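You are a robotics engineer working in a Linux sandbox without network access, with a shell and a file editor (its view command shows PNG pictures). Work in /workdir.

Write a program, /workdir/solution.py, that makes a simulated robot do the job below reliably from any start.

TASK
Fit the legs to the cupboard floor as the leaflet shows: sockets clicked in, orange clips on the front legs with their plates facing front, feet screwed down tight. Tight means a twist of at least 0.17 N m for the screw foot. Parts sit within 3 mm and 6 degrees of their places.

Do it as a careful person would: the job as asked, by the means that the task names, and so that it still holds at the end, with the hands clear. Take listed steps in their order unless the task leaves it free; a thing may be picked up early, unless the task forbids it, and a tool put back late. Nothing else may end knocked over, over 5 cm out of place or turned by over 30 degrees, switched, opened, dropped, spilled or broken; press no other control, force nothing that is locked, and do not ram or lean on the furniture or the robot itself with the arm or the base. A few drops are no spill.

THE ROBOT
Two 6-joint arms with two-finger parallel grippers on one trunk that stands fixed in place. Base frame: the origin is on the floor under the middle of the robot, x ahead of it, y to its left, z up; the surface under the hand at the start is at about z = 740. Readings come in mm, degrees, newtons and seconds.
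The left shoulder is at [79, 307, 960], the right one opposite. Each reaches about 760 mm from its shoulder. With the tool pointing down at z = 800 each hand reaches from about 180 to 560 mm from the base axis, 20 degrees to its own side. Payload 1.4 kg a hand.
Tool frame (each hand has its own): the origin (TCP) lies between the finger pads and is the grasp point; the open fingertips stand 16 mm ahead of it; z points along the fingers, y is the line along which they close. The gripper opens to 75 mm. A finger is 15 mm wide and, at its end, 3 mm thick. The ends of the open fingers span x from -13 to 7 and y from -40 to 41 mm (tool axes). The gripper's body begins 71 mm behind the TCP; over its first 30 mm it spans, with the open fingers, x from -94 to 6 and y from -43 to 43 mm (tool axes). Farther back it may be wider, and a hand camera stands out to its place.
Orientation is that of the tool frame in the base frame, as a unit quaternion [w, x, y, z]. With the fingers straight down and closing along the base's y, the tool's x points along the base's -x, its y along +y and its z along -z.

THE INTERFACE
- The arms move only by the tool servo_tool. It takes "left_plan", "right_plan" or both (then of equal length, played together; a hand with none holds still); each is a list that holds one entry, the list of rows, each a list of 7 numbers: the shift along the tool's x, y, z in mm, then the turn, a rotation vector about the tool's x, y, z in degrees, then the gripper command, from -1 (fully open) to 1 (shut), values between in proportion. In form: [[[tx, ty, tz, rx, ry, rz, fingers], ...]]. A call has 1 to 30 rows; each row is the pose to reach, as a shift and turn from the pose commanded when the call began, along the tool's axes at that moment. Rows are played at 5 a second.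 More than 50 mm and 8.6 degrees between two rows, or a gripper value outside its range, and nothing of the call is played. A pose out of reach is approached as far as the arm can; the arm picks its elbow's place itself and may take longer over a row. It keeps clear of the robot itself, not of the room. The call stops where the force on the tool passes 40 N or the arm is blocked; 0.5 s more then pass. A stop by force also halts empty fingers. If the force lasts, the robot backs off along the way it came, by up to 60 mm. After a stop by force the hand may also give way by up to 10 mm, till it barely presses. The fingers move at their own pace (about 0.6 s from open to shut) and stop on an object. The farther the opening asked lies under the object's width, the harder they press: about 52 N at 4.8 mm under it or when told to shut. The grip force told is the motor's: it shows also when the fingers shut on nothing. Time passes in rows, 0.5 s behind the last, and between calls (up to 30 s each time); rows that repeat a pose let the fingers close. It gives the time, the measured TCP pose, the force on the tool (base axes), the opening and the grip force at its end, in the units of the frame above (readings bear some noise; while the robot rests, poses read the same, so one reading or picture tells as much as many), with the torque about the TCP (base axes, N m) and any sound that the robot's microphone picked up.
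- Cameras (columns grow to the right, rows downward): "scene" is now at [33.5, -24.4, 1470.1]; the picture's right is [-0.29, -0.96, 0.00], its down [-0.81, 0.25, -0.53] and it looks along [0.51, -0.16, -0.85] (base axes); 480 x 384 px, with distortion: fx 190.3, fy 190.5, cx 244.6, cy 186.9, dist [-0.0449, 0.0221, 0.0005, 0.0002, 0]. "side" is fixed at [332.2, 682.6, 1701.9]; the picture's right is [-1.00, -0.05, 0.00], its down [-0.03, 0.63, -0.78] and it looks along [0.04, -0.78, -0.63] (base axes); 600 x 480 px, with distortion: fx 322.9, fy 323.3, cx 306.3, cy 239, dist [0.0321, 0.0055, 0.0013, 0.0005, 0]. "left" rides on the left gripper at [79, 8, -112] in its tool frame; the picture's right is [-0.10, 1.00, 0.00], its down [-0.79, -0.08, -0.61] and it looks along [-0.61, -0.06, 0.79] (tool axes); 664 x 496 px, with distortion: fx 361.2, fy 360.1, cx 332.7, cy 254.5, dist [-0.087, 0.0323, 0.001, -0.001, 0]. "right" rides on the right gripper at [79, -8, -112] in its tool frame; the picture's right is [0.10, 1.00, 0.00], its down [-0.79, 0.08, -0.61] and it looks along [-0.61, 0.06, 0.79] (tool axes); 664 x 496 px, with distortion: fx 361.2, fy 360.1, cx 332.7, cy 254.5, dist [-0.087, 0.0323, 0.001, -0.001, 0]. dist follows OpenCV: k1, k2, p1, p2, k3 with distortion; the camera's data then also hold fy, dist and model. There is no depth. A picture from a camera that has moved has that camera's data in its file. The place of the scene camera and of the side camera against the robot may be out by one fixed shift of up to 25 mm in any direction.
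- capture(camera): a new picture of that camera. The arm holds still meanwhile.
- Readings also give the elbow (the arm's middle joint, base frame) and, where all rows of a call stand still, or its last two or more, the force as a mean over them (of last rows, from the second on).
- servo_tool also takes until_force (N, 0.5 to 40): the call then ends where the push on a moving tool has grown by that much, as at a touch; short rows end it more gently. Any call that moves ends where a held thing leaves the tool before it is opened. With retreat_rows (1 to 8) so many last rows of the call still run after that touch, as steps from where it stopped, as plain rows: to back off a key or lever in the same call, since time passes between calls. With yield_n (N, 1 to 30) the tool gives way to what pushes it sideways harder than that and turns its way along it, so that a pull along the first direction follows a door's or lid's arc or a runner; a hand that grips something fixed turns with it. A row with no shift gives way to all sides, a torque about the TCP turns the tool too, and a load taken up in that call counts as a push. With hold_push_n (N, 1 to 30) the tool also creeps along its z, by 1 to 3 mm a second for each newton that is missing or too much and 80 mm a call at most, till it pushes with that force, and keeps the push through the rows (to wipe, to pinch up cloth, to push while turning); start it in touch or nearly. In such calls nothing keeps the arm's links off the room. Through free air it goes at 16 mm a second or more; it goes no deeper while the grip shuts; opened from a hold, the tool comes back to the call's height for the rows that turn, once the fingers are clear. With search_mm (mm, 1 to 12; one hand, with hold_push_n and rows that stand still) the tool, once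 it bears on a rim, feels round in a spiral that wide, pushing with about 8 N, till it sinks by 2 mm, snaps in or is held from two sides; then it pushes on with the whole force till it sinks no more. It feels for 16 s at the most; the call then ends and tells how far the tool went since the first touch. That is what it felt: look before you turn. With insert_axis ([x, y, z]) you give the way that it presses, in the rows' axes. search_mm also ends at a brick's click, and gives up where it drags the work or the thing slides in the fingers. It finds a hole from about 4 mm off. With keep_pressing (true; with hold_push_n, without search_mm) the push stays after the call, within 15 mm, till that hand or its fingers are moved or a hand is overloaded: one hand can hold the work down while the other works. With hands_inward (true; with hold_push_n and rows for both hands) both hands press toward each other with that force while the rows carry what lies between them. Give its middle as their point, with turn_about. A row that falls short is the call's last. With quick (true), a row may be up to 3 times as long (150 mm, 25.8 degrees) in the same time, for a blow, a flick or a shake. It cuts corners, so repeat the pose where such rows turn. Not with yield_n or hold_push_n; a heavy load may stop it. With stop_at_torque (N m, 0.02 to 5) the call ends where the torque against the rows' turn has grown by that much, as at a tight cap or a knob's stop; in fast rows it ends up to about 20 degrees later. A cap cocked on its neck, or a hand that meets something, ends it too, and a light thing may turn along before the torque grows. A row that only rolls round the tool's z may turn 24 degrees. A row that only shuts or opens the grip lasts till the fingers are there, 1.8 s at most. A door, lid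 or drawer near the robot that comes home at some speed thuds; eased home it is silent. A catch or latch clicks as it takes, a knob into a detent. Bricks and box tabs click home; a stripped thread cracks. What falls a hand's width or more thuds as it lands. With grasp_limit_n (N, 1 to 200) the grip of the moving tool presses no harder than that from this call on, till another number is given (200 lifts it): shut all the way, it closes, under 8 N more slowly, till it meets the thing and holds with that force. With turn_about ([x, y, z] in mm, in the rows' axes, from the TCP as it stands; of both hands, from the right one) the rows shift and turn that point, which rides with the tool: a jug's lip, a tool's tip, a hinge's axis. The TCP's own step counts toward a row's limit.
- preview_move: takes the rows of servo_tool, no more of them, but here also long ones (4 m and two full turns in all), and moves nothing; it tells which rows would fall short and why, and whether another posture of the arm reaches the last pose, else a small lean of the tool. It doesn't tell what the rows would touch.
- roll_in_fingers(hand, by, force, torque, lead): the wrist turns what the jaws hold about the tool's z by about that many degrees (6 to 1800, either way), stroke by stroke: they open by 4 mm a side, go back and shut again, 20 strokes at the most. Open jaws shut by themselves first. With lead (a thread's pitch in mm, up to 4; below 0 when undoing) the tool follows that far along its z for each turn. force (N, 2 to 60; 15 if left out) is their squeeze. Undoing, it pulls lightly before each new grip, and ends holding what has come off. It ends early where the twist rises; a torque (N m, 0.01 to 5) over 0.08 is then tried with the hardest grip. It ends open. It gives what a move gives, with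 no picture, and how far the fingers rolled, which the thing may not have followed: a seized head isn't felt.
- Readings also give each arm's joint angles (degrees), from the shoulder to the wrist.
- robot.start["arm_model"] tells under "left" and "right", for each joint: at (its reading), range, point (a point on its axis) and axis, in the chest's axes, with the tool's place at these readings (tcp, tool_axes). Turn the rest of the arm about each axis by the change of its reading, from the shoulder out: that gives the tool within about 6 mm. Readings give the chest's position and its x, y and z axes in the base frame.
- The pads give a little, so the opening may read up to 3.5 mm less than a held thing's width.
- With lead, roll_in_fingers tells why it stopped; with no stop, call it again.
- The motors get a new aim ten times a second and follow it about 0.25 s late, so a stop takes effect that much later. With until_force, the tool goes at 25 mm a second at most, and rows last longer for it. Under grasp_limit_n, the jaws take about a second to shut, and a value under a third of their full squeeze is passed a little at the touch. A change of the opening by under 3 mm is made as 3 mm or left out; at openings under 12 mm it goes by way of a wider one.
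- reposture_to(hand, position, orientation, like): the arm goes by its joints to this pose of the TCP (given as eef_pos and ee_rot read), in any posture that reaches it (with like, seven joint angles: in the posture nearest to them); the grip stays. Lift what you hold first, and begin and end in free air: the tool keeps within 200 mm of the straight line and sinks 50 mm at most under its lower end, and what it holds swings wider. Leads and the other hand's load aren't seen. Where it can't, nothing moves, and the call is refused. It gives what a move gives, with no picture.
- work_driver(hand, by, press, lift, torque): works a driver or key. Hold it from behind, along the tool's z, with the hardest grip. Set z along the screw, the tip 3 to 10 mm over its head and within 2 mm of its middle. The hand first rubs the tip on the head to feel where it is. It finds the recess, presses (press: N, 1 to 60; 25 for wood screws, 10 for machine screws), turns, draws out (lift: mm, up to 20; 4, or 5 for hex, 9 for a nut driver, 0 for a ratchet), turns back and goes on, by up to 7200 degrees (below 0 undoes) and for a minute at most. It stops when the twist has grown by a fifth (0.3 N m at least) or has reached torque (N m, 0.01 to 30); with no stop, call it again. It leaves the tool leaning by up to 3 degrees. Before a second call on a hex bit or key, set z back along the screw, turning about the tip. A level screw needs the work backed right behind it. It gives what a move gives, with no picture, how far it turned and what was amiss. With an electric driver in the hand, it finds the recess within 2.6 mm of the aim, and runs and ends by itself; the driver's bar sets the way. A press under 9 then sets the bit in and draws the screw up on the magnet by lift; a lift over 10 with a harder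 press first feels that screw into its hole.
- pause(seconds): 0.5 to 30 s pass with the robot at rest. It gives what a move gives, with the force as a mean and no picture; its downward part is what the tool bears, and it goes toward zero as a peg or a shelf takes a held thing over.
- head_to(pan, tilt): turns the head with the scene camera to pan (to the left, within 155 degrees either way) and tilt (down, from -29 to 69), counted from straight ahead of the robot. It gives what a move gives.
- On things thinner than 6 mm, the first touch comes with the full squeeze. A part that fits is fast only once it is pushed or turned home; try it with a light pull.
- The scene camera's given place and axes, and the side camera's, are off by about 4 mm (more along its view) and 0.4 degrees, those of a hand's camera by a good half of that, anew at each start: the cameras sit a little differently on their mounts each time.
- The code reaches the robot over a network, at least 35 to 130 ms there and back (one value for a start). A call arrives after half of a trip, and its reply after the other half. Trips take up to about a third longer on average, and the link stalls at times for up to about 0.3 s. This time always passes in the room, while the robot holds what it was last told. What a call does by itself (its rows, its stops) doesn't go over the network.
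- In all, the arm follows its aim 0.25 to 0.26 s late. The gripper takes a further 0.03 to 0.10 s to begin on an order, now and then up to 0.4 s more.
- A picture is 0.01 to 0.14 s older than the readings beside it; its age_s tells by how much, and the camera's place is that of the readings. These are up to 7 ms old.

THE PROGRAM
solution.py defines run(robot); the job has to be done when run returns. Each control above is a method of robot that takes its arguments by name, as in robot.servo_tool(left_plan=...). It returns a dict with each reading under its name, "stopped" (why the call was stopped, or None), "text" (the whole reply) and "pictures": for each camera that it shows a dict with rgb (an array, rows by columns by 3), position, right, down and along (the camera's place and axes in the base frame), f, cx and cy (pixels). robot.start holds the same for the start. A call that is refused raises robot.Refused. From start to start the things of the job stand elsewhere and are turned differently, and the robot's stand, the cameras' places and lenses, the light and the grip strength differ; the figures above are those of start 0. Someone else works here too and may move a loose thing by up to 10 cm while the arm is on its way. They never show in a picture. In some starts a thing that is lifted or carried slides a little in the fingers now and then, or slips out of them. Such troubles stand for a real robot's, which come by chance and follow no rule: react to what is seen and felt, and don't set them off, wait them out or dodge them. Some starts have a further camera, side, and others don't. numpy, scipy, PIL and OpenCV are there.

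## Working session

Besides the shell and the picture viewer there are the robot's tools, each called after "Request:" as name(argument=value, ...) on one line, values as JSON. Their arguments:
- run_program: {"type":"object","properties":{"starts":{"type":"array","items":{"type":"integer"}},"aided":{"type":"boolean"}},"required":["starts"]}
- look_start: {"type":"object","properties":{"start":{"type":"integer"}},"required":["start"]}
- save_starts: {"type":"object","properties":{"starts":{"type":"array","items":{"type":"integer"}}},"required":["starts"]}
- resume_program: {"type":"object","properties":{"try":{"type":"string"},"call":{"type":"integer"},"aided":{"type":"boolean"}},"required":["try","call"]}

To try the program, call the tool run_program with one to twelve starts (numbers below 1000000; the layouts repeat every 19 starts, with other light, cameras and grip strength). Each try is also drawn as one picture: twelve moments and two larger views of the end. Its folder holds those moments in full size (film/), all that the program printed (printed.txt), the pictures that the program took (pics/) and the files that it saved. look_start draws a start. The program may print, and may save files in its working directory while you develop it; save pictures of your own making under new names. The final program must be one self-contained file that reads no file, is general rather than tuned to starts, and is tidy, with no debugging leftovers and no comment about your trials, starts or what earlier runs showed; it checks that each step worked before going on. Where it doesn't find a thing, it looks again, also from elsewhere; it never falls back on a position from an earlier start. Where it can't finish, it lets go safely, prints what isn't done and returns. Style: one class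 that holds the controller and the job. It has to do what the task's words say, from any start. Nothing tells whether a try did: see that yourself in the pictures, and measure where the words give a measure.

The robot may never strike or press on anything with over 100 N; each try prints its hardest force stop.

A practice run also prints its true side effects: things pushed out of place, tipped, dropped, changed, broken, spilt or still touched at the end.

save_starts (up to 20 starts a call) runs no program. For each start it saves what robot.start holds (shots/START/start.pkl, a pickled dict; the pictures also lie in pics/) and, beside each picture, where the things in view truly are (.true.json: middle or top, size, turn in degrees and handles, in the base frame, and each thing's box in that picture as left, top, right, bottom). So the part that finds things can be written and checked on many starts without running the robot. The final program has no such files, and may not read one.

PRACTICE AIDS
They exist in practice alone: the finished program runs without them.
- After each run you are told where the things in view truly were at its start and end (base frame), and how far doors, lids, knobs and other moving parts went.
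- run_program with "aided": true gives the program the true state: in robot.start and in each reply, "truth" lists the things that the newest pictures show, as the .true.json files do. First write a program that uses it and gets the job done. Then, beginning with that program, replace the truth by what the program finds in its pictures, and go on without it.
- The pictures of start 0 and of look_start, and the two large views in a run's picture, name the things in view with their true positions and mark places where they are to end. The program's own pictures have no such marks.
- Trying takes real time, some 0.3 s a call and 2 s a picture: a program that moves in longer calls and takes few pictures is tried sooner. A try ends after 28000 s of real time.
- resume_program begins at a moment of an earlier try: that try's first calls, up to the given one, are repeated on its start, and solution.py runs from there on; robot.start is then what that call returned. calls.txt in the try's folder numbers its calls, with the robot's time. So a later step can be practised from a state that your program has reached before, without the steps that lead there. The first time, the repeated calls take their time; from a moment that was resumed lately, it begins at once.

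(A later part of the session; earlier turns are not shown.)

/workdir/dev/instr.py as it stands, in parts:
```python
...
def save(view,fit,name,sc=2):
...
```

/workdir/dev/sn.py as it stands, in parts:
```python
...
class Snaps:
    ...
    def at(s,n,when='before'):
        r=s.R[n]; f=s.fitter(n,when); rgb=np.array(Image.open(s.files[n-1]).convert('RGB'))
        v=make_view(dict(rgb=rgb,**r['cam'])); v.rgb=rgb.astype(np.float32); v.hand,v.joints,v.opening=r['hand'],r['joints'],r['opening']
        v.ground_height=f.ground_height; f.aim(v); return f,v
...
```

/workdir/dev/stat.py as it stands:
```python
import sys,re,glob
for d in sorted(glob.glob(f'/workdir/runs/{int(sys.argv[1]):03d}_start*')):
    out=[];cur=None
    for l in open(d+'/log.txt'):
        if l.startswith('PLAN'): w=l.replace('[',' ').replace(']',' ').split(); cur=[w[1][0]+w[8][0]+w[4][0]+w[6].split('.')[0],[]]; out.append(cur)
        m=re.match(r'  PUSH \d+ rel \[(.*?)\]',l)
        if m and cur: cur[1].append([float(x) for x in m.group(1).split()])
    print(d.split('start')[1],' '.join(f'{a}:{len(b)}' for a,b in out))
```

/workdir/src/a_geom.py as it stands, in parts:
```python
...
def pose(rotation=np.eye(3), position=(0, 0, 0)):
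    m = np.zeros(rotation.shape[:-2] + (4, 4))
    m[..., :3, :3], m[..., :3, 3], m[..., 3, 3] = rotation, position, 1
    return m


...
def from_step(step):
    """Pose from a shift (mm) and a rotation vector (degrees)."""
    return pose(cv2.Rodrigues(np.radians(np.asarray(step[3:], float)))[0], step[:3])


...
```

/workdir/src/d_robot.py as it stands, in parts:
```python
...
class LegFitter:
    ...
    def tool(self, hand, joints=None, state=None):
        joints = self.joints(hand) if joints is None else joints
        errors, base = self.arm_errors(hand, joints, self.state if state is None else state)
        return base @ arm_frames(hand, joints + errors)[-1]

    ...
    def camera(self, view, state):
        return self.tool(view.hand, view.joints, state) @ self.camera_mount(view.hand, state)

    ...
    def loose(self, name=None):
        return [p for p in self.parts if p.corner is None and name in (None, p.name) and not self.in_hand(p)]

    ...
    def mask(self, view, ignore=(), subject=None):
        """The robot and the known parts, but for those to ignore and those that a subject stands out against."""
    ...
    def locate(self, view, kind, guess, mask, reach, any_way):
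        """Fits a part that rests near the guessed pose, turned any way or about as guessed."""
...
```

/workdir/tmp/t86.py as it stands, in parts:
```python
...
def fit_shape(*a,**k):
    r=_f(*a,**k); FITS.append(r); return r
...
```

Request:
run_program(starts=[201,208,212,213,214,215,216,217,218,219], aided=true)

```text
start 201: the program ran to its end; ended at 1290 s after 857 calls; force stops 0; side effects: none; picture: runs/036_start201/film.png
truly, at the start (base frame, mm): cupboard floor middle [453.0, 27.0, 749.0], turned 7.0 degrees; cabinet leg middle [274.0, -181.0, 786.0], turned -76.0 degrees; cabinet leg middle [379.0, -175.0, 786.0], turned -86.0 degrees; cabinet leg middle [481.0, -167.0, 786.0], turned -78.0 degrees; cabinet leg middle [588.0, -170.0, 786.0], turned -84.0 degrees; plinth clip middle [388.0, -246.0, 748.0], turned -96.0 degrees; plinth clip middle [548.0, -242.0, 748.0], turned -106.0 degrees; leg socket middle [277.0, 225.0, 757.0], turned -94.0 degrees; screw foot middle [328.0, 310.0, 756.0], turned -150.0 degrees; leg socket middle [410.0, 246.0, 757.0], turned -91.0 degrees; screw foot middle [605.0, 396.0, 756.0], turned -19.0 degrees; leg socket middle [497.0, 265.0, 757.0], turned -83.0 degrees; screw foot middle [526.0, 377.0, 756.0], turned -78.0 degrees; leg socket middle [574.0, 249.0, 757.0], turned -88.0 degrees; screw foot middle [672.0, 277.0, 756.0], turned -58.0 degrees; star knob middle [386.0, 540.0, 832.0], turned -90.0 degrees
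truly, at the end (base frame, mm): cupboard floor middle [452.0, 27.0, 749.0], turned 8.0 degrees; cabinet leg middle [545.0, 124.0, 809.0], turned 6.0 degrees; cabinet leg middle [337.0, 96.0, 809.0], turned -84.0 degrees; cabinet leg middle [358.0, -62.0, 809.0], turned -84.0 degrees; cabinet leg middle [566.0, -34.0, 809.0], turned -82.0 degrees; plinth clip middle [359.0, -70.0, 807.0], turned 8.0 degrees; plinth clip middle [567.0, -42.0, 807.0], turned 5.0 degrees; leg socket middle [566.0, -35.0, 766.0], turned -172.0 degrees; screw foot middle [337.0, 96.0, 848.0], turned 171.0 degrees; leg socket middle [358.0, -62.0, 765.0], turned -172.0 degrees; screw foot middle [545.0, 124.0, 848.0], turned -48.0 degrees; leg socket middle [337.0, 97.0, 766.0], turned -82.0 degrees; screw foot middle [358.0, -62.0, 848.0], turned -139.0 degrees; leg socket middle [545.0, 124.0, 765.0], turned -82.0 degrees; screw foot middle [566.0, -34.0, 848.0], turned -81.0 degrees; star knob middle [386.0, 540.0, 832.0], turned -90.0 degrees
Trying again: the fingers missed a socket.
Trying again: the clip can't be brought over its corner.
Trying again: a clip can't be made out.
Trying again: a clip can't be made out.
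Trying again: a clip can't be made out.
Trying again: a clip can't be made out.
Trying again: a clip can't be made out.
Trying again: a clip can't be made out.
Trying again: a clip can't be made out.
Trying again: a clip can't be made out.
Trying again: a clip can't be made out.
Trying again: a clip can't be made out.
Not done: 2 x clip

start 208: the program ran to its end; ended at 1321 s after 924 calls; force stops 0; side effects: none; picture: runs/036_start208/film.png
truly, at the start (base frame, mm): cupboard floor middle [487.0, -20.0, 749.0], turned -88.0 degrees; cabinet leg middle [359.0, -214.0, 786.0], turned -85.0 degrees; cabinet leg middle [460.0, -218.0, 786.0], turned -91.0 degrees; cabinet leg middle [541.0, -221.0, 786.0], turned -78.0 degrees; cabinet leg middle [603.0, -216.0, 786.0], turned -50.0 degrees; plinth clip middle [348.0, -292.0, 748.0], turned -40.0 degrees; plinth clip middle [601.0, -296.0, 748.0], turned -123.0 degrees; leg socket middle [340.0, 224.0, 757.0], turned -108.0 degrees; screw foot middle [359.0, 312.0, 756.0], turned 20.0 degrees; leg socket middle [430.0, 199.0, 757.0], turned -91.0 degrees; screw foot middle [448.0, 272.0, 756.0], turned -93.0 degrees; leg socket middle [506.0, 197.0, 757.0], turned -90.0 degrees; screw foot middle [509.0, 345.0, 756.0], turned -97.0 degrees; leg socket middle [601.0, 184.0, 757.0], turned -177.0 degrees; screw foot middle [598.0, 289.0, 756.0], turned -67.0 degrees; star knob middle [436.0, 490.0, 832.0], turned -90.0 degrees
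truly, at the end (base frame, mm): cupboard floor middle [489.0, -18.0, 749.0], turned -89.0 degrees; cabinet leg middle [572.0, 88.0, 809.0], turned -90.0 degrees; cabinet leg middle [414.0, -124.0, 809.0], turned -90.0 degrees; cabinet leg middle [574.0, -122.0, 809.0], turned -89.0 degrees; cabinet leg middle [412.0, 86.0, 809.0], turned 0.0 degrees; plinth clip middle [407.0, -124.0, 807.0], turned -87.0 degrees; plinth clip middle [404.0, 86.0, 807.0], turned -89.0 degrees; leg socket middle [574.0, -122.0, 766.0], turned -179.0 degrees; screw foot middle [574.0, -122.0, 848.0], turned -21.0 degrees; leg socket middle [412.0, 86.0, 765.0], turned -89.0 degrees; screw foot middle [412.0, 86.0, 848.0], turned -119.0 degrees; leg socket middle [414.0, -124.0, 765.0], turned -89.0 degrees; screw foot middle [572.0, 88.0, 848.0], turned -117.0 degrees; leg socket middle [572.0, 88.0, 765.0], turned -179.0 degrees; screw foot middle [414.0, -124.0, 848.0], turned -121.0 degrees; star knob middle [436.0, 490.0, 832.0], turned -90.0 degrees
Trying again: a foot is not where it was.
All legs are fitted.

start 212: the program ran to its end; ended at 1156 s after 779 calls; force stops 0; side effects: none; picture: runs/036_start212/film.png
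truly, at the start (base frame, mm): cupboard floor middle [356.0, -118.0, 749.0], turned -88.0 degrees; cabinet leg middle [278.0, -317.0, 786.0], turned -101.0 degrees; cabinet leg middle [356.0, -321.0, 786.0], turned -92.0 degrees; cabinet leg middle [439.0, -315.0, 786.0], turned -87.0 degrees; cabinet leg middle [525.0, -363.0, 786.0], turned -49.0 degrees; plinth clip middle [281.0, -388.0, 748.0], turned -82.0 degrees; plinth clip middle [378.0, -391.0, 748.0], turned -147.0 degrees; leg socket middle [252.0, 112.0, 757.0], turned -97.0 degrees; screw foot middle [351.0, 196.0, 756.0], turned -6.0 degrees; leg socket middle [364.0, 97.0, 757.0], turned 176.0 degrees; screw foot middle [264.0, 209.0, 756.0], turned 8.0 degrees; leg socket middle [441.0, 94.0, 757.0], turned -83.0 degrees; screw foot middle [680.0, 139.0, 756.0], turned 111.0 degrees; leg socket middle [518.0, 128.0, 757.0], turned -80.0 degrees; screw foot middle [522.0, 211.0, 756.0], turned 112.0 degrees; star knob middle [336.0, 390.0, 832.0], turned -90.0 degrees
truly, at the end (base frame, mm): cupboard floor middle [357.0, -118.0, 749.0], turned -88.0 degrees; cabinet leg middle [285.0, -226.0, 809.0], turned -89.0 degrees; cabinet leg middle [445.0, -220.0, 809.0], turned -89.0 degrees; plinth clip middle [277.0, -226.0, 807.0], turned -88.0 degrees; leg socket middle [285.0, -226.0, 765.0], turned -88.0 degrees; leg socket middle [445.0, -220.0, 765.0], turned 92.0 degrees; screw foot middle [445.0, -220.0, 848.0], turned -71.0 degrees; screw foot middle [285.0, -226.0, 848.0], turned 83.0 degrees; leg socket middle [437.0, -10.0, 766.0], turned -88.0 degrees; star knob middle [336.0, 390.0, 832.0], turned -90.0 degrees; bridge bar middle [361.0, 390.0, 816.0], turned -90.0 degrees; cracked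 roller middle [336.0, 390.0, 789.0], turned -90.0 degrees; edgebander leaflet middle [639.0, 560.0, 873.0], turned -90.0 degrees
Trying again: a socket is not where it was.
All legs are fitted.

start 213: the program ran to its end; ended at 1168 s after 736 calls; force stops 0; side effects: none; picture: runs/036_start213/film.png
truly, at the start (base frame, mm): cupboard floor middle [345.0, 35.0, 749.0], turned -90.0 degrees; cabinet leg middle [227.0, -155.0, 786.0], turned -74.0 degrees; cabinet leg middle [292.0, -184.0, 786.0], turned -89.0 degrees; cabinet leg middle [407.0, -154.0, 786.0], turned -75.0 degrees; cabinet leg middle [480.0, -190.0, 786.0], turned -9.0 degrees; plinth clip middle [279.0, -252.0, 748.0], turned -51.0 degrees; plinth clip middle [394.0, -245.0, 748.0], turned -136.0 degrees; leg socket middle [208.0, 260.0, 757.0], turned -102.0 degrees; screw foot middle [181.0, 341.0, 756.0], turned 106.0 degrees; leg socket middle [294.0, 257.0, 757.0], turned -78.0 degrees; screw foot middle [350.0, 387.0, 756.0], turned 51.0 degrees; leg socket middle [382.0, 299.0, 757.0], turned -101.0 degrees; screw foot middle [563.0, 321.0, 756.0], turned 3.0 degrees; leg socket middle [491.0, 238.0, 757.0], turned 24.0 degrees; screw foot middle [467.0, 439.0, 756.0], turned -134.0 degrees; cupboard legs leaflet middle [677.0, -53.0, 873.0], turned -85.0 degrees
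truly, at the end (base frame, mm): cupboard floor middle [346.0, 35.0, 749.0], turned -90.0 degrees; cabinet leg middle [270.0, -70.0, 809.0], turned -1.0 degrees; cabinet leg middle [431.0, 140.0, 809.0], turned -92.0 degrees; cabinet leg middle [271.0, 140.0, 809.0], turned -2.0 degrees; cabinet leg middle [431.0, -70.0, 809.0], turned -1.0 degrees; plinth clip middle [263.0, -70.0, 807.0], turned -91.0 degrees; plinth clip middle [263.0, 140.0, 807.0], turned -90.0 degrees; leg socket middle [271.0, 140.0, 765.0], turned -90.0 degrees; screw foot middle [271.0, 140.0, 848.0], turned 180.0 degrees; leg socket middle [431.0, 140.0, 766.0], turned -90.0 degrees; screw foot middle [431.0, 140.0, 848.0], turned -65.0 degrees; leg socket middle [270.0, -70.0, 765.0], turned 180.0 degrees; screw foot middle [431.0, -70.0, 848.0], turned -47.0 degrees; leg socket middle [430.0, -70.0, 765.0], turned 0.0 degrees; screw foot middle [270.0, -70.0, 848.0], turned 146.0 degrees; star knob middle [286.0, 540.0, 832.0], turned -90.0 degrees
Trying again: a socket is not where it was.
All legs are fitted.

start 214: the program ran to its end; ended at 1180 s after 799 calls; force stops 0; side effects: none; picture: runs/036_start214/film.png
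truly, at the start (base frame, mm): cupboard floor middle [345.0, -15.0, 749.0], turned -90.0 degrees; cabinet leg middle [202.0, -270.0, 786.0], turned -68.0 degrees; cabinet leg middle [269.0, -206.0, 786.0], turned -83.0 degrees; cabinet leg middle [396.0, -211.0, 786.0], turned -80.0 degrees; cabinet leg middle [497.0, -207.0, 786.0], turned -45.0 degrees; plinth clip middle [299.0, -294.0, 748.0], turned -80.0 degrees; plinth clip middle [489.0, -302.0, 748.0], turned -122.0 degrees; leg socket middle [221.0, 217.0, 757.0], turned -166.0 degrees; screw foot middle [201.0, 301.0, 756.0], turned 140.0 degrees; leg socket middle [311.0, 233.0, 757.0], turned -92.0 degrees; screw foot middle [458.0, 382.0, 756.0], turned -25.0 degrees; leg socket middle [387.0, 214.0, 757.0], turned -110.0 degrees; screw foot middle [360.0, 317.0, 756.0], turned 136.0 degrees; leg socket middle [473.0, 245.0, 757.0], turned -79.0 degrees; screw foot middle [621.0, 296.0, 756.0], turned -51.0 degrees; cupboard legs leaflet middle [639.0, -70.0, 873.0], turned -89.0 degrees
truly, at the end (base frame, mm): cupboard floor middle [346.0, -15.0, 749.0], turned -90.0 degrees; cabinet leg middle [270.0, -120.0, 809.0], turned 178.0 degrees; cabinet leg middle [430.0, 90.0, 809.0], turned -1.0 degrees; cabinet leg middle [430.0, -120.0, 809.0], turned -92.0 degrees; cabinet leg middle [270.0, 90.0, 809.0], turned -2.0 degrees; plinth clip middle [262.0, -119.0, 807.0], turned -92.0 degrees; plinth clip middle [262.0, 90.0, 807.0], turned -91.0 degrees; leg socket middle [270.0, 90.0, 765.0], turned 90.0 degrees; screw foot middle [270.0, 90.0, 848.0], turned -156.0 degrees; leg socket middle [430.0, 90.0, 766.0], turned -90.0 degrees; screw foot middle [430.0, 90.0, 848.0], turned -73.0 degrees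; leg socket middle [270.0, -120.0, 765.0], turned 180.0 degrees; screw foot middle [270.0, -120.0, 848.0], turned 87.0 degrees; leg socket middle [430.0, -120.0, 766.0], turned -90.0 degrees; screw foot middle [430.0, -120.0, 848.0], turned -100.0 degrees; star knob middle [286.0, 490.0, 832.0], turned -90.0 degrees
Trying again: a foot is not where it was.
All legs are fitted.

start 215: the program ran to its end; ended at 1130 s after 724 calls; force stops 0; side effects: none; picture: runs/036_start215/film.png
truly, at the start (base frame, mm): cupboard floor middle [406.0, 30.0, 749.0], turned -85.0 degrees; cabinet leg middle [310.0, -208.0, 786.0], turned -87.0 degrees; cabinet leg middle [395.0, -179.0, 786.0], turned -87.0 degrees; cabinet leg middle [601.0, -96.0, 786.0], turned -49.0 degrees; cabinet leg middle [602.0, -163.0, 786.0], turned -41.0 degrees; plinth clip middle [381.0, -245.0, 748.0], turned -74.0 degrees; plinth clip middle [481.0, -261.0, 748.0], turned -122.0 degrees; leg socket middle [303.0, 255.0, 757.0], turned -109.0 degrees; screw foot middle [295.0, 359.0, 756.0], turned 161.0 degrees; leg socket middle [390.0, 254.0, 757.0], turned 139.0 degrees; screw foot middle [380.0, 332.0, 756.0], turned -93.0 degrees; leg socket middle [471.0, 291.0, 757.0], turned -96.0 degrees; screw foot middle [526.0, 420.0, 756.0], turned 19.0 degrees; leg socket middle [575.0, 281.0, 757.0], turned -104.0 degrees; screw foot middle [687.0, 404.0, 756.0], turned 127.0 degrees; star knob middle [386.0, 540.0, 832.0], turned -90.0 degrees
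truly, at the end (base frame, mm): cupboard floor middle [407.0, 30.0, 749.0], turned -85.0 degrees; cabinet leg middle [481.0, 143.0, 809.0], turned -85.0 degrees; cabinet leg middle [341.0, -81.0, 809.0], turned -86.0 degrees; cabinet leg middle [501.0, -67.0, 809.0], turned 4.0 degrees; cabinet leg middle [322.0, 128.0, 809.0], turned 4.0 degrees; plinth clip middle [334.0, -82.0, 807.0], turned -83.0 degrees; plinth clip middle [314.0, 127.0, 807.0], turned -84.0 degrees; leg socket middle [322.0, 128.0, 765.0], turned -85.0 degrees; screw foot middle [322.0, 128.0, 848.0], turned 23.0 degrees; leg socket middle [341.0, -81.0, 765.0], turned 95.0 degrees; screw foot middle [481.0, 143.0, 848.0], turned -123.0 degrees; leg socket middle [482.0, 143.0, 766.0], turned -85.0 degrees; screw foot middle [341.0, -81.0, 848.0], turned -53.0 degrees; leg socket middle [501.0, -67.0, 766.0], turned -175.0 degrees; screw foot middle [501.0, -67.0, 848.0], turned 88.0 degrees; star knob middle [386.0, 540.0, 832.0], turned -90.0 degrees
All legs are fitted.

start 216: the program ran to its end; ended at 1122 s after 720 calls; force stops 0; side effects: none; picture: runs/036_start216/film.png
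truly, at the start (base frame, mm): cupboard floor middle [327.0, 40.0, 749.0], turned -87.0 degrees; cabinet leg middle [217.0, -215.0, 786.0], turned -82.0 degrees; cabinet leg middle [318.0, -158.0, 786.0], turned -110.0 degrees; cabinet leg middle [379.0, -154.0, 786.0], turned -69.0 degrees; cabinet leg middle [460.0, -200.0, 786.0], turned -58.0 degrees; plinth clip middle [302.0, -254.0, 748.0], turned -90.0 degrees; plinth clip middle [373.0, -258.0, 748.0], turned -109.0 degrees; leg socket middle [203.0, 259.0, 757.0], turned -117.0 degrees; screw foot middle [463.0, 431.0, 756.0], turned 132.0 degrees; leg socket middle [305.0, 254.0, 757.0], turned -76.0 degrees; screw foot middle [249.0, 349.0, 756.0], turned -175.0 degrees; leg socket middle [393.0, 278.0, 757.0], turned -95.0 degrees; screw foot middle [366.0, 379.0, 756.0], turned -53.0 degrees; leg socket middle [470.0, 264.0, 757.0], turned -108.0 degrees; screw foot middle [630.0, 310.0, 756.0], turned -39.0 degrees; star knob middle [286.0, 540.0, 832.0], turned -90.0 degrees
truly, at the end (base frame, mm): cupboard floor middle [328.0, 39.0, 749.0], turned -87.0 degrees; cabinet leg middle [257.0, -69.0, 809.0], turned 1.0 degrees; cabinet leg middle [408.0, 148.0, 809.0], turned -89.0 degrees; cabinet leg middle [248.0, 141.0, 809.0], turned 1.0 degrees; cabinet leg middle [417.0, -62.0, 809.0], turned 2.0 degrees; plinth clip middle [249.0, -69.0, 807.0], turned -87.0 degrees; plinth clip middle [240.0, 141.0, 807.0], turned -87.0 degrees; leg socket middle [248.0, 141.0, 765.0], turned -87.0 degrees; screw foot middle [257.0, -69.0, 848.0], turned 57.0 degrees; leg socket middle [408.0, 148.0, 766.0], turned -177.0 degrees; screw foot middle [248.0, 141.0, 848.0], turned -3.0 degrees; leg socket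 middle [257.0, -69.0, 765.0], turned -177.0 degrees; screw foot middle [408.0, 148.0, 848.0], turned -46.0 degrees; leg socket middle [417.0, -62.0, 766.0], turned -177.0 degrees; screw foot middle [417.0, -62.0, 848.0], turned -87.0 degrees; star knob middle [286.0, 540.0, 832.0], turned -90.0 degrees
All legs are fitted.

start 217: the program ran to its end; ended at 1137 s after 717 calls; force stops 0; side effects: none; picture: runs/036_start217/film.png
truly, at the start (base frame, mm): cupboard floor middle [300.0, 40.0, 749.0], turned -87.0 degrees; cabinet leg middle [215.0, -224.0, 786.0], turned -80.0 degrees; cabinet leg middle [253.0, -159.0, 786.0], turned -80.0 degrees; cabinet leg middle [404.0, -149.0, 786.0], turned -89.0 degrees; cabinet leg middle [588.0, -132.0, 786.0], turned -13.0 degrees; plinth clip middle [296.0, -229.0, 748.0], turned -99.0 degrees; plinth clip middle [496.0, -182.0, 748.0], turned -145.0 degrees; leg socket middle [225.0, 238.0, 757.0], turned -90.0 degrees; screw foot middle [178.0, 315.0, 756.0], turned -78.0 degrees; leg socket middle [307.0, 264.0, 757.0], turned -92.0 degrees; screw foot middle [426.0, 301.0, 756.0], turned -4.0 degrees; leg socket middle [502.0, 133.0, 757.0], turned -74.0 degrees; screw foot middle [409.0, 383.0, 756.0], turned -47.0 degrees; leg socket middle [513.0, 250.0, 757.0], turned -87.0 degrees; screw foot middle [507.0, 426.0, 756.0], turned -64.0 degrees; cupboard legs leaflet middle [672.0, 131.0, 873.0], turned -88.0 degrees
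truly, at the end (base frame, mm): cupboard floor middle [300.0, 40.0, 749.0], turned -87.0 degrees; cabinet leg middle [230.0, -68.0, 809.0], turned -88.0 degrees; cabinet leg middle [380.0, 149.0, 809.0], turned 2.0 degrees; cabinet leg middle [220.0, 142.0, 809.0], turned -89.0 degrees; cabinet leg middle [389.0, -61.0, 809.0], turned 1.0 degrees; plinth clip middle [222.0, -69.0, 807.0], turned -87.0 degrees; plinth clip middle [212.0, 141.0, 807.0], turned -88.0 degrees; leg socket middle [230.0, -68.0, 765.0], turned -87.0 degrees; screw foot middle [220.0, 142.0, 848.0], turned -62.0 degrees; leg socket middle [220.0, 142.0, 765.0], turned -87.0 degrees; screw foot middle [380.0, 149.0, 848.0], turned -27.0 degrees; leg socket middle [389.0, -61.0, 765.0], turned -87.0 degrees; screw foot middle [230.0, -68.0, 848.0], turned -130.0 degrees; leg socket middle [380.0, 149.0, 766.0], turned -87.0 degrees; screw foot middle [389.0, -61.0, 848.0], turned -171.0 degrees; star knob middle [286.0, 540.0, 832.0], turned -90.0 degrees
All legs are fitted.

start 218: the program ran to its end; ended at 1135 s after 763 calls; force stops 0; side effects: none; picture: runs/036_start218/film.png
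truly, at the start (base frame, mm): cupboard floor middle [440.0, -52.0, 749.0], turned -88.0 degrees; cabinet leg middle [282.0, -288.0, 786.0], turned -97.0 degrees; cabinet leg middle [345.0, -269.0, 786.0], turned -60.0 degrees; cabinet leg middle [482.0, -268.0, 786.0], turned -90.0 degrees; cabinet leg middle [539.0, -267.0, 786.0], turned -108.0 degrees; plinth clip middle [361.0, -357.0, 748.0], turned -86.0 degrees; plinth clip middle [453.0, -364.0, 748.0], turned -129.0 degrees; leg socket middle [305.0, 166.0, 757.0], turned -91.0 degrees; screw foot middle [315.0, 232.0, 756.0], turned -90.0 degrees; leg socket middle [403.0, 145.0, 757.0], turned -86.0 degrees; screw foot middle [426.0, 245.0, 756.0], turned -110.0 degrees; leg socket middle [489.0, 168.0, 757.0], turned -95.0 degrees; screw foot middle [338.0, 303.0, 756.0], turned 98.0 degrees; leg socket middle [579.0, 189.0, 757.0], turned -98.0 degrees; screw foot middle [666.0, 223.0, 756.0], turned -17.0 degrees; star knob middle [386.0, 440.0, 832.0], turned -90.0 degrees
truly, at the end (base frame, mm): cupboard floor middle [441.0, -53.0, 749.0], turned -88.0 degrees; cabinet leg middle [368.0, -160.0, 809.0], turned 1.0 degrees; cabinet leg middle [362.0, 50.0, 809.0], turned 0.0 degrees; cabinet leg middle [522.0, 55.0, 809.0], turned -89.0 degrees; cabinet leg middle [528.0, -155.0, 809.0], turned -90.0 degrees; plinth clip middle [355.0, 50.0, 807.0], turned -88.0 degrees; plinth clip middle [360.0, -160.0, 807.0], turned -90.0 degrees; leg socket middle [528.0, -155.0, 766.0], turned -178.0 degrees; screw foot middle [528.0, -155.0, 848.0], turned -144.0 degrees; leg socket middle [362.0, 50.0, 765.0], turned -88.0 degrees; screw foot middle [522.0, 55.0, 848.0], turned -130.0 degrees; leg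 socket middle [522.0, 55.0, 765.0], turned -88.0 degrees; screw foot middle [362.0, 50.0, 848.0], turned 165.0 degrees; leg socket middle [368.0, -160.0, 765.0], turned -178.0 degrees; screw foot middle [368.0, -160.0, 848.0], turned -66.0 degrees; star knob middle [386.0, 440.0, 832.0], turned -90.0 degrees
All legs are fitted.

start 219: the program ran to its end; ended at 1119 s after 749 calls; force stops 0; side effects: none; picture: runs/036_start219/film.png
truly, at the start (base frame, mm): cupboard floor middle [417.0, 19.0, 749.0], turned -91.0 degrees; cabinet leg middle [270.0, -199.0, 786.0], turned -103.0 degrees; cabinet leg middle [337.0, -175.0, 786.0], turned 31.0 degrees; cabinet leg middle [585.0, -106.0, 786.0], turned -74.0 degrees; cabinet leg middle [574.0, -187.0, 786.0], turned -55.0 degrees; plinth clip middle [397.0, -264.0, 748.0], turned -56.0 degrees; plinth clip middle [505.0, -197.0, 748.0], turned -158.0 degrees; leg socket middle [293.0, 237.0, 757.0], turned -97.0 degrees; screw foot middle [318.0, 337.0, 756.0], turned 130.0 degrees; leg socket middle [411.0, 247.0, 757.0], turned -103.0 degrees; screw foot middle [422.0, 344.0, 756.0], turned -107.0 degrees; leg socket middle [493.0, 241.0, 757.0], turned -112.0 degrees; screw foot middle [535.0, 388.0, 756.0], turned -18.0 degrees; leg socket middle [663.0, 189.0, 757.0], turned -105.0 degrees; screw foot middle [670.0, 330.0, 756.0], turned -120.0 degrees; star knob middle [386.0, 540.0, 832.0], turned -90.0 degrees
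truly, at the end (base frame, mm): cupboard floor middle [418.0, 19.0, 749.0], turned -91.0 degrees; cabinet leg middle [503.0, 123.0, 809.0], turned -92.0 degrees; cabinet leg middle [341.0, -85.0, 809.0], turned -1.0 degrees; cabinet leg middle [500.0, -88.0, 810.0], turned -92.0 degrees; cabinet leg middle [343.0, 125.0, 809.0], turned -1.0 degrees; plinth clip middle [333.0, -85.0, 807.0], turned -91.0 degrees; plinth clip middle [336.0, 124.0, 807.0], turned -90.0 degrees; leg socket middle [343.0, 125.0, 766.0], turned 179.0 degrees; screw foot middle [343.0, 125.0, 848.0], turned 68.0 degrees; leg socket middle [503.0, 123.0, 765.0], turned -91.0 degrees; screw foot middle [503.0, 123.0, 848.0], turned -138.0 degrees; leg socket middle [341.0, -85.0, 765.0], turned 179.0 degrees; screw foot middle [341.0, -85.0, 848.0], turned -79.0 degrees; leg socket middle [501.0, -87.0, 766.0], turned -91.0 degrees; screw foot middle [500.0, -88.0, 849.0], turned -161.0 degrees; star knob middle [386.0, 540.0, 832.0], turned -90.0 degrees
All legs are fitted.
```

```bash
cd /workdir && python3 dev/stat.py 36; grep -hE "INSPECT p1[4-9]. clip" runs/036_start*/log.txt | cut -c1-170; echo; grep -E "SETBACK|TRAVEL|PLAN (socket|clip)" runs/036_start201/log.txt | head -20; tail -12 runs/036_start201/log.txt | cut -c1-200
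```

```text
201 s0l-20:1 s2l-20:1 s3l-25:1 s1r-25:0 s1r-30:1 l0r-20:1 l2r-20:1 l3l-30:4 l1r-30:1 c0r-15:2 c1r-45:1 c1r-45:2 f0l-25:1 f2l-20:1 f3l-30:1 f1l-45:2
208 s0l-20:2 s1l-25:2 s3r-30:1 s2l-25:2 l1r-20:1 l0r-30:1 l2l-35:1 l3r-30:6 c1r-15:2 c0r-30:2 f0l-15:0 f0l-20:1 f1l-30:3 f2l-30:1 f3r-55:1
212 s3r-20:1 s0l-20:4 s2l-20:1 s1r-15:0 s1r-15:2 l3r-20:1 l0r-15:1 l2r-25:1 l1r-10:1 c0r-15:2 c1r0:3 f2l-25:1 f0l-20:1 f3r-25:1 f1l-45:1
213 s3l-20:2 s1l-20:1 s2l-15:0 s2l-20:1 s0l10:1 l2l-25:1 l0r-20:1 l3r-20:1 l1r-10:1 c0r-20:2 c1r0:2 f1l-25:1 f3l-30:1 f2l-20:1 f0l25:1
214 s3l-25:1 s1l-20:5 s2l-15:1 s0l5:1 l2l-30:1 l3r-20:1 l0r-20:1 lNr20:1 l1r-15:1 c0r-20:2 c1r-10:2 f2l-20:1 f1l-20:0 f1l-20:2 f3l-35:1 f0l20:1
215 s2l-20:1 s1l-20:1 s3l-25:1 s0l-15:2 l0r-30:1 l1r-20:1 l2l-30:1 l3r-30:1 c0r-20:2 c1r-15:2 f1l-25:1 f2l-20:1 f0l-15:1 f3l-40:2
216 s3l-20:1 s1l-20:1 s2l-15:1 s0l15:2 l0r-20:1 l3r-20:1 l2l-25:1 l1r-5:1 c0r-15:3 c1r-5:2 f1l-20:1 f2l-20:1 f3l-30:1 f0l0:1
217 s3l-20:1 s2l-20:1 s0l0:1 s1l0:1 l2l-20:1 l0r-15:1 l3r-25:2 lNr0:1 l1r-15:1 c0r-15:2 c1r-5:2 f2l-20:1 f1l-20:1 f3l-25:1 f0l30:1
218 s0l-20:1 s1l-25:1 s2l-20:1 s3r-20:1 l0r-20:1 l3r-25:1 l2r-35:1 l1r-15:1 c1r-20:2 c0r-20:2 f2l-25:1 f1l-35:1 f3r-35:1 f0l-5:1
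219 s1l-20:1 s2l-20:1 s0l-15:1 s3l-35:1 l1r-15:2 l0r-25:1 l2l-25:1 l3r-30:1 c0r-20:2 c1r-15:2 f1l-25:1 f2l-20:1 f0l-15:1 f3l-40:1
  INSPECT p162 clip 0 True sup 0.97 n 40 [ 0.3  0.1  0.3 -0.1 -0.  -2.9] z -1.0 yaw 0.3 true ([404.0, 86.0, 807.0], -89.0, 0) -89.0
  INSPECT p163 clip 1 True sup 1.00 n 44 [-0.1  0.3  0.1 -0.3  0.1 -4.9] z -1.0 yaw -3.6 true ([407.0, -123.0, 807.0], -93.0, 0) -89.0
  INSPECT p164 clip 1 True sup 1.00 n 45 [-0.1  0.5 -0.4 -0.3 -0.   5.9] z -1.4 yaw 2.3 true ([407.0, -124.0, 807.0], -87.0, 0) -89.0
  INSPECT p151 clip 1 True sup 1.00 n 48 [-0.2  0.3 -0.3 -0.3  0.  -4. ] z -1.6 yaw 0.1 true ([277.0, -226.0, 807.0], -88.0, 0) -88.0
  INSPECT p152 clip 0 True sup 0.96 n 49 [-0.2  0.  -0.1 -0.3 -0.  -4.5] z -1.7 yaw -2.4 true ([269.0, -16.0, 807.0], -91.0, 0) -88.0
  INSPECT p151 clip 0 True sup 1.00 n 45 [ 0.1  0.2  0.4 -0.3 -0.  -3.8] z -1.3 yaw -0.6 true ([263.0, 140.0, 807.0], -90.0, 0) -90.0
  INSPECT p152 clip 1 True sup 1.00 n 48 [-0.   0.6 -0.6 -0.3  0.  -3.6] z -1.4 yaw -1.1 true ([263.0, -70.0, 807.0], -91.0, 0) -90.0
  INSPECT p154 clip 1 True sup 0.98 n 48 [ 0.   0.2  0.7 -0.2  0.  -4.5] z -0.7 yaw -1.6 true ([262.0, -119.0, 807.0], -92.0, 0) -90.0
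  INSPECT p155 clip 0 True sup 1.00 n 44 [ 0.1  0.2  0.4 -0.3  0.  -2.9] z -1.5 yaw -0.7 true ([262.0, 90.0, 807.0], -91.0, 0) -90.0
  INSPECT p145 clip 0 True sup 0.96 n 48 [ 0.3 -0.   0.5 -0.3  0.  -2.4] z -1.5 yaw 0.7 true ([314.0, 127.0, 807.0], -84.0, 0) -85.0
  INSPECT p146 clip 1 True sup 1.00 n 45 [ 0.1  0.6  0.3 -0.3 -0.  -1. ] z -1.6 yaw 1.9 true ([334.0, -82.0, 807.0], -83.0, 0) -85.0
  INSPECT p145 clip 1 True sup 1.00 n 44 [ 0.   0.7  1.  -0.2 -0.  -2.9] z -0.3 yaw 0.1 true ([249.0, -69.0, 807.0], -87.0, 0) -87.0
  INSPECT p146 clip 0 True sup 1.00 n 43 [ 0.1  0.4  0.2 -0.2 -0.  -3. ] z -0.7 yaw -0.1 true ([240.0, 141.0, 807.0], -87.0, 0) -87.0
  INSPECT p148 clip 1 True sup 1.00 n 50 [ 0.4  0.3  0.3 -0.4  0.  -2.5] z -0.8 yaw 0.3 true ([222.0, -69.0, 807.0], -87.0, 0) -87.0
  INSPECT p149 clip 0 True sup 1.00 n 49 [-0.2  0.4  1.1 -0.4  0.  -3.8] z 0.2 yaw -0.9 true ([212.0, 141.0, 807.0], -88.0, 0) -87.0
  INSPECT p149 clip 1 True sup 1.00 n 48 [ 0.1 -0.  -0.2 -0.3  0.  -4.5] z -1.5 yaw -1.4 true ([360.0, -160.0, 807.0], -90.0, 0) -88.0
  INSPECT p150 clip 0 True sup 0.98 n 43 [-0.1  0.2 -0.1 -0.1 -0.1 -2.3] z -0.9 yaw 0.6 true ([355.0, 50.0, 807.0], -88.0, 0) -88.0
  INSPECT p145 clip 0 True sup 1.00 n 42 [ 0.3  0.2  0.7 -0.2  0.  -2.1] z -1.0 yaw 1.0 true ([336.0, 124.0, 807.0], -90.0, 0) -91.0
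  INSPECT p146 clip 1 True sup 0.98 n 48 [ 0.1  0.4 -0.1 -0.3 -0.  -3.1] z -1.3 yaw 0.3 true ([333.0, -85.0, 807.0], -91.0, 0) -91.0

PLAN socket [415.6 244.9] left 22.5 -20 -> 0 cost 1.2 3.7s
PLAN socket [503.1 262.4] left -15.0 -20 -> 2 cost 1.2 1.8s
PLAN socket [580.8 245.9] left -15.0 -25 -> 3 cost 2.1 0.6s
PLAN socket [282.2 224.6] right 90.0 -25 -> 1 cost 4.2 0.3s
SETBACK the fingers missed a socket # 129 p 38 190.3
PLAN socket [284.2 224.2] right 67.5 -30 -> 1 cost 7.9 0.2s
PLAN clip [ 396.5 -251.9] right -7.5 -15 -> 0 cost 1.6 0.9s
PLAN clip [ 557.2 -252.9] right -30.0 -45 -> 1 cost 7.9 0.2s
SETBACK the clip can't be brought over its corner # 321 p 78 453.8
PLAN clip [458.6  30. ] right 7.5 -45 -> 1 cost 8.1 0.3s
TRAVEL FAILED left [571.4 -67.1 893. ] [266.9 399.7 970.6] # 848
SETBACK a clip can't be made out # 848 p 160 1282.2
TRAVEL FAILED left [571.4 -67.1 893. ] [266.9 399.7 970.6] # 849
SETBACK a clip can't be made out # 849 p 160 1283.1
TRAVEL FAILED left [571.4 -67.1 893. ] [266.9 399.7 970.6] # 850
SETBACK a clip can't be made out # 850 p 160 1283.9
TRAVEL FAILED left [571.4 -67.1 893. ] [266.9 399.7 970.6] # 851
SETBACK a clip can't be made out # 851 p 160 1284.7
TRAVEL FAILED left [571.4 -67.1 893. ] [266.9 399.7 970.6] # 852
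SETBACK a clip can't be made out # 852 p 160 1285.5
TRAVEL FAILED left [571.4 -67.1 893. ] [266.9 399.7 970.6] # 854
SETBACK a clip can't be made out # 854 p 160 1287.2
CHECKPOINT 854 1287.2 clip
TRAVEL FAILED left [571.4 -67.1 893. ] [266.9 399.7 970.6] # 855
SETBACK a clip can't be made out # 855 p 160 1288.0
CHECKPOINT 855 1288.0 clip
TRAVEL FAILED left [571.4 -67.1 893. ] [266.9 399.7 970.6] # 856
SETBACK a clip can't be made out # 856 p 160 1288.8
CHECKPOINT 856 1288.8 clip
TRAVEL FAILED left [571.4 -67.1 893. ] [266.9 399.7 970.6] # 857
SETBACK a clip can't be made out # 857 p 160 1289.7
END 1289.7 857 160 cpu 60
```

```bash
cd /workdir && sed -n '/PLAN socket \[282.2/,/PICKED/p' runs/036_start201/log.txt | cut -c1-220 | head -40; sed -n '/PLAN clip \[ 557.2/,/SETBACK/p' runs/036_start201/log.txt | cut -c1-200 | tail -14; grep -A12 "^survey" runs/036_start201/log.txt | head -4
```

```text
PLAN socket [282.2 224.6] right 90.0 -25 -> 1 cost 4.2 0.3s
   locate p38 socket 0 sup 0.91 n 204 [2.5 3.2 0. ] -0.7 true ([277.0, 225.0, 757.0], -94.0, 0)
  #126 t=187.2 servo r {'until_force': 16} F [-1.0, -1.8, 1.3] Tz 0.01 w 61.9 0.1 | 
  #127 t=188.0 servo r {'until_force': 16} F [-1.5, -3.2, -0.1] Tz 0.0 w 61.9 0.0 | 
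   settle True [-0.4  0.4 -0.2] [-0.2  0.   0.1]  # 127
  #128 t=189.5 servo r {'grasp_limit_n': 200} F [-1.4, -2.4, 0.5] Tz -0.01 w 50.8 50.1 | 
SETBACK the fingers missed a socket # 129 p 38 190.3
CHECKPOINT 130 191.5 socket
   measure p39 l sup 0.97 n 143 surprise 1.8 [-3.1 -1.2 -1.2  0.   0.2 -0.3]
   measure p40 l sup 0.98 n 422 surprise 2.1 [ 0.1 -1.1  0.4  0.  -0.2 -0.2]
   measure p41 l sup 0.99 n 400 surprise 1.6 [-0.7  0.8 -0.7  0.1  0.   0. ]
FOUND socket [([284.0, 224.0], -5, 0)] 4.1s []
SEARCHED socket missing 0 4.7s
PLAN socket [284.2 224.2] right 67.5 -30 -> 1 cost 7.9 0.2s
   locate p42 socket 0 sup 0.88 n 208 [2.6 0.8 0. ] -0.3 true ([278.0, 225.0, 757.0], -94.0, 0)
  #148 t=230.8 servo r {'until_force': 16} F [1.2, 0.8, 0.9] Tz 0.01 w 61.9 0.0 | 
   settle True [-0.1 -0.7  1.2] [0.1 0.2 0.1]  # 148
  #149 t=231.8 servo r {'grasp_limit_n': 200} F [0.3, 1.6, 1.7] Tz -0.03 w 36.8 50.2 | 
   held p43 sup 0.48/4 n 186 [  8.5  -3.7 -17.7  -1.4   3.4   1.1  -8.6]
PICKED right socket w 36.8 # 151 233.2
PLAN clip [ 557.2 -252.9] right -30.0 -45 -> 1 cost 7.9 0.2s
   locate p77 clip 0 sup 1.00 n 191 [-3.1  2.2  0. ] -0.1 true ([548.0, -242.0, 748.0], -106.0, 0)
  #318 t=451.4 servo r {'until_force': 16} F [-1.4, -1.0, 3.6] Tz 0.03 w 60.1 0.0 | 
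   settle True [-0.1  0.5  1.7] [-0.2 -0.2  0. ]  # 318
  #319 t=452.4 servo r {'grasp_limit_n': 200} F [-1.3, -0.1, 0.4] Tz 0.07 w 36.1 49.9 | 
   held p78 sup 0.99/1 n 123 [ 0.4  0.1 -1.4  0.1 -0.2 -0.1 -0.6]
PICKED right clip w 36.1 # 321 453.8
STROKES (1,) right 40.0 75.0 -22.5
SETBACK the clip can't be brought over its corner # 321 p 78 453.8
survey True floor [455.5  23.2   6.7] jig [386.4 394.5] 
 [  1.1  -0.6   0.4  -4.9   3.4   5.6 -11.9  -1.3   1.9  -0.3  -0.4   0.8  -0.5  -0.7  -0.1  -0.2   0.1   0.    0.    0.6   1. ] 
 [-1.   0.1  0.   1.1 -0.4 -0.5  3.2  1.8 -0.7 -0.1 -0.7  0.2 -0.1  2.   0.1 -0.2  0.2  0.   0.   0.7  1.1] 16.1s
CHECKPOINT 55 75.4 socket
```

```bash
cd /workdir && sed -n '/PLAN socket \[284.2/,/PLAN leg/p' runs/036_start201/log.txt | cut -c1-200 | sed -n 7,30p; ls runs/036_start201/ov | tr '\n' ' ' | cut -c1-600; python3 - <<'E'
from PIL import Image
import glob
fs=['38loc','42loc','43held','44held']
ims=[Image.open(f'/workdir/runs/036_start201/ov/{f}.jpg') for f in fs]
W=sum(i.width for i in ims);H=max(i.height for i in ims)
m=Image.new('RGB',(W,H));x=0
for i in ims: m.paste(i,(x,0));x+=i.width
m.save('/workdir/tmp/a.png')
E
```

```text
PICKED right socket w 36.8 # 151 233.2
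   held p44 sup 0.82/4 n 156 [ -5.5   0.   -0.3   0.   -0.1   0.3 -15.5]
   measure p44 r sup 0.95 n 289 surprise 1.5 [ 0.9 -1.4  1.   0.  -0.1 -0. ]
   settle True [-0.4 -0.6  0.1] [-0.1  0.2 -0.2] rel [-0.6 -0.6 15. ] yaw 0.2 tilt 0.2 # 157
   held p45 sup 0.93/1 n 155 [-0.2  0.   0.1  0.1  0.5 -0.1  0. ]
   measure p45 r sup 0.94 n 325 surprise 2.2 [-0.4 -1.1  0.1 -0.   0.2 -0.3]
   settle True [ 0.3  0.5 -0. ] [0.2 0.  0. ] rel [ 0.3  0.3 12. ] yaw -0.1 tilt 0.2 # 160
  #161 t=246.3 servo r {'until_force': 22} F [-5.1, -0.9, 16.2] Tz -0.1 w 36.8 50.2 | 
  PUSH 22 rel [-1.  -1.5  1.2] yaw -0.2 tilt 0.2 snap # 161
  #163 t=249.9 servo r {} F [0.7, 0.3, -4.3] Tz 0.07 w 36.5 50.0 | heard: snap
   measure p46 r sup 0.97 n 307 surprise 1.4 [ 0.  -0.   0.6  0.   0.1 -0.1]
  INSPECT p46 socket 1 True sup 0.96 n 198 [-1.5 -1.   1.1 -0.2 -0.2  0.2] z 1.1 yaw 0.0 true ([566.0, -34.0, 766.0], -172.0, 0) 8.0
CHECKPOINT 166 252.1 leg
PLAN leg [ 484.2 -172.8] right 30.0 -20 -> 0 cost 1.2 3.0s
100insp.jpg 101insp.jpg 102loc.jpg 103held.jpg 104held.jpg 105held.jpg 106insp.jpg 108insp.jpg 109insp.jpg 110insp.jpg 111insp.jpg 112insp.jpg 113insp.jpg 114insp.jpg 115insp.jpg 116insp.jpg 117insp.jpg 118insp.jpg 119loc.jpg 120held.jpg 121held.jpg 122held.jpg 123insp.jpg 125insp.jpg 126insp.jpg 127insp.jpg 128insp.jpg 129insp.jpg 130insp.jpg 131insp.jpg 132insp.jpg 133insp.jpg 134insp.jpg 135insp.jpg 136insp.jpg 137insp.jpg 138insp.jpg 139loc.jpg 140held.jpg 141held.jpg 142held.jpg 143floor.jpg 143insp.jpg 145insp.jpg 146insp.jpg 147insp.jpg 148insp.jpg 149insp.jpg 150insp.jpg 151insp.jpg 15
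```

View /workdir/tmp/a.png

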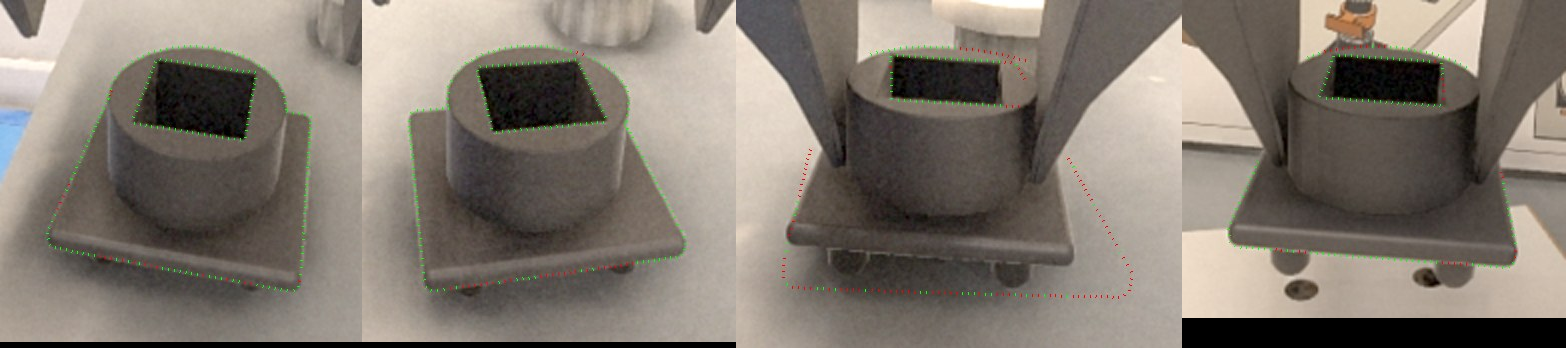

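```bash
cd /workdir && cat > tmp/t92.py <<'E'
import re,glob,numpy as np,collections
R=collections.defaultdict(list)
for d in sorted(glob.glob('/workdir/runs/0*_start*')):
    if int(d.split('/')[-1][:3])<22: continue
    try: L=open(d+'/log.txt').read().splitlines()
    except: continue
    cur=None
    for l in L:
        if l.startswith('PLAN'):
            w=l.replace('[',' ').replace(']',' ').split(); cur=(w[1],w[4],float(w[2]),float(w[3]),float(w[5]),-float(w[6]))
        if l.startswith(('SETBACK','RIGHT')): cur=None
        m=re.match(r'   held p\d+ sup (\S+)/\d n \d+ \[(.*)\]',l)
        if m and cur:
            x=[float(v) for v in m.group(2).split()]; p=np.radians(cur[5])
            if float(m.group(1))>.8: R[cur[0]].append((-x[2]*np.cos(p)-x[0]*np.sin(p),-x[0]*np.cos(p)+x[2]*np.sin(p),d[-12:],cur))
            cur=None
for k,v in R.items():
    a=np.array([r[:2] for r in v]); print(k,len(a),'up',a[:,0].mean().round(1),a[:,0].std().round(1),np.percentile(a[:,0],[0,2,98,100]).round(1),'fwd',a[:,1].mean().round(1),a[:,1].std().round(1),np.percentile(a[:,1],[0,100]).round(1))
    for r in v:
        if abs(r[0])>3.2: print('   ',round(r[0],1),round(r[1],1),*r[2:])
E
python3 tmp/t92.py
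```

```text
socket 318 up 0.3 0.8 [-2.4 -1.2  2.5  2.9] fwd 0.3 0.9 [-2.8  2.7]
leg 151 up 0.4 0.6 [-1.2 -0.8  1.9  2.7] fwd 0.1 0.7 [-1.9  1.7]
clip 77 up 0.1 0.6 [-1.5 -1.1  1.   2.3] fwd 0.2 0.8 [-1.6  3. ]
foot 96 up -0.3 1.2 [-7.9 -3.2  1.2  2. ] fwd 0.9 1.2 [-4.1  5.7]
    -3.8 -0.9 /024_start72 ('foot', 'left', 638.0, 301.0, 0.0, -40.0)
    -7.9 5.7 036_start213 ('foot', 'left', 183.4, 341.2, -7.5, -25.0)
```

```bash
cd /workdir && sed -n '/PLAN foot \[183.4/,/STROKES/p' runs/036_start213/log.txt | cut -c1-200; cat > tmp/t93.py <<'E'
exec(open('/workdir/dev/sn.py').read())
S=Snaps(36,201)
for n in (26,30,34,38,42):
    f,v=S.at(n)
    cam=v.camera[:3,3]; part=min(f.loose('socket'),key=lambda p:np.linalg.norm(p.pose[:3,3]-f.tool(v.hand,v.joints)[:3,3]))
    fit=f.locate(v,part.kind,part.pose,f.mask(v,[part],part),36,True); P=fit.pose
    g=fit_shape(v,part.kind.shape,lambda s:v.from_world@P@from_step(s),np.diag([5,5,5,.5,.5,3])**2,f.mask(v,[part],part))
    print(n,v.hand,v.joints,fit.support,g.support,g.x,np.sqrt(np.diag(g.covariance)),f.tool(v.hand,v.joints)[:3,3])
E
python3 tmp/t93.py 2>&1 | tail
```

```text
PLAN foot [183.4 341.2] left -7.5 25 -> 0 cost 12.4 0.6s
   locate p133 foot 0 sup 0.99 n 88 [ 0.2 -1.7  0. ] -0.0 true ([181.0, 341.0, 756.0], 106.0, 0)
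  #627 t=989.8 servo l {'until_force': 16} F [-0.1, -0.5, 0.7] Tz 0.03 w 73.8 0.1 | 
   settle True [ 1.  -0.   0.5] [-0.2  0.2 -0. ]  # 627
  #628 t=991.5 servo l {'grasp_limit_n': 200} F [0.2, 0.1, -0.2] Tz 0.02 w 48.4 50.9 | 
   held p134 sup 0.81/4 n 95 [-8.5 -0.6  4.8 -0.6 18.3 -0.2  2. ]
PICKED left foot w 48.4 # 630 993.0
   held p135 sup 0.82/4 n 181 [ 0.1  0.  -1.1 -0.1 -0.4 -0.  -0.9]
   measure p135 l sup 0.97 n 344 surprise 1.8 [ 1.4  1.4  0.6  0.2 -0.  -0. ]
   held p136 sup 0.62/4 n 181 [ 0.   0.  -0.1 -0.  -0.2 -0.  -0.2]
   measure p136 l sup 0.99 n 334 surprise 1.4 [-0.2  0.1 -0.1  0.  -0.1 -0.1]
   settle True [-0.2 -0.3  0.5] [-0.3 -0.2  0.1] rel [ 0.1 -0.3 28.2] yaw -0.2 tilt 0.3 # 636
   held p137 sup 0.66/4 n 181 [-0.  -0.  -0.  -0.  -0.1 -0.  -0.3]
   measure p137 l sup 0.99 n 326 surprise 1.9 [-0.5 -0.2 -0.6 -0.1  0.1  0. ]
   settle True [ 0.2 -0.  -0.6] [-0.1  0.4  0.1] rel [ 0.2  0.1 24.1] yaw -0.1 tilt 0.4 # 638
  #639 t=1004.6 servo l {'until_force': 8} F [-0.6, 0.4, 1.7] Tz -0.01 w 48.4 50.8 | stopped in row 5 (left hand): the force on the tool changed by as much as was asked; the commanded pose now lies on
  PUSH 8 rel [ 0.2 -0.9 17. ] yaw -0.2 tilt 0.4 snap # 639
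   measure p138 l sup 0.99 n 304 surprise 3.1 [ 1.  -1.4  0.5 -0.  -0.1 -0.3]
  INSPECT p138 foot 0 True sup 0.66 n 241 [ 0.7 -0.7  1.4  0.3  0.2  0. ] z 17.1 yaw 0.0 true ([271.0, 139.0, 864.0], -179.0, 0) -90.0
STROKES (0,) left 0.0 15.0 -135.0
26 left [ 47.6  45.8  83.3  36.   82.6 -15.4] 0.0 0.0 [0. 0. 0. 0. 0. 0.] [5.  5.  5.  0.5 0.5 3. ] [358.7 -60.4 799.2]
30 left [ 34.3  21.  118.9  26.5  93.2  14.6] 0.0 0.0 [0. 0. 0. 0. 0. 0.] [5.  5.  5.  0.5 0.5 3. ] [337.9  97.1 820.5]
34 left [  4.2  56.7  69.8  33.5  82.6 -14.4] 0.0 0.0 [0. 0. 0. 0. 0. 0.] [5.  5.  5.  0.5 0.5 3. ] [577.4 244.  773.9]
38 right [ 66.9  63.4  47.   44.8  79.9 -21.4] 0.9068627450980392 0.8872549019607843 [ 0.5 -3.4  3.4  0.2  0.2 -0. ] [0.1 0.3 0.2 0.2 0.2 0.2] [282.6 220.2 808.2]
42 right [67.8 55.8 62.7 29.2 89.4  0.4] 0.875 0.8701923076923077 [-0.8 -2.8  2.5 -0.   0.5  0. ] [0.1 0.2 0.1 0.2 0.2 0.2] [285.  221.1 810.6]
```

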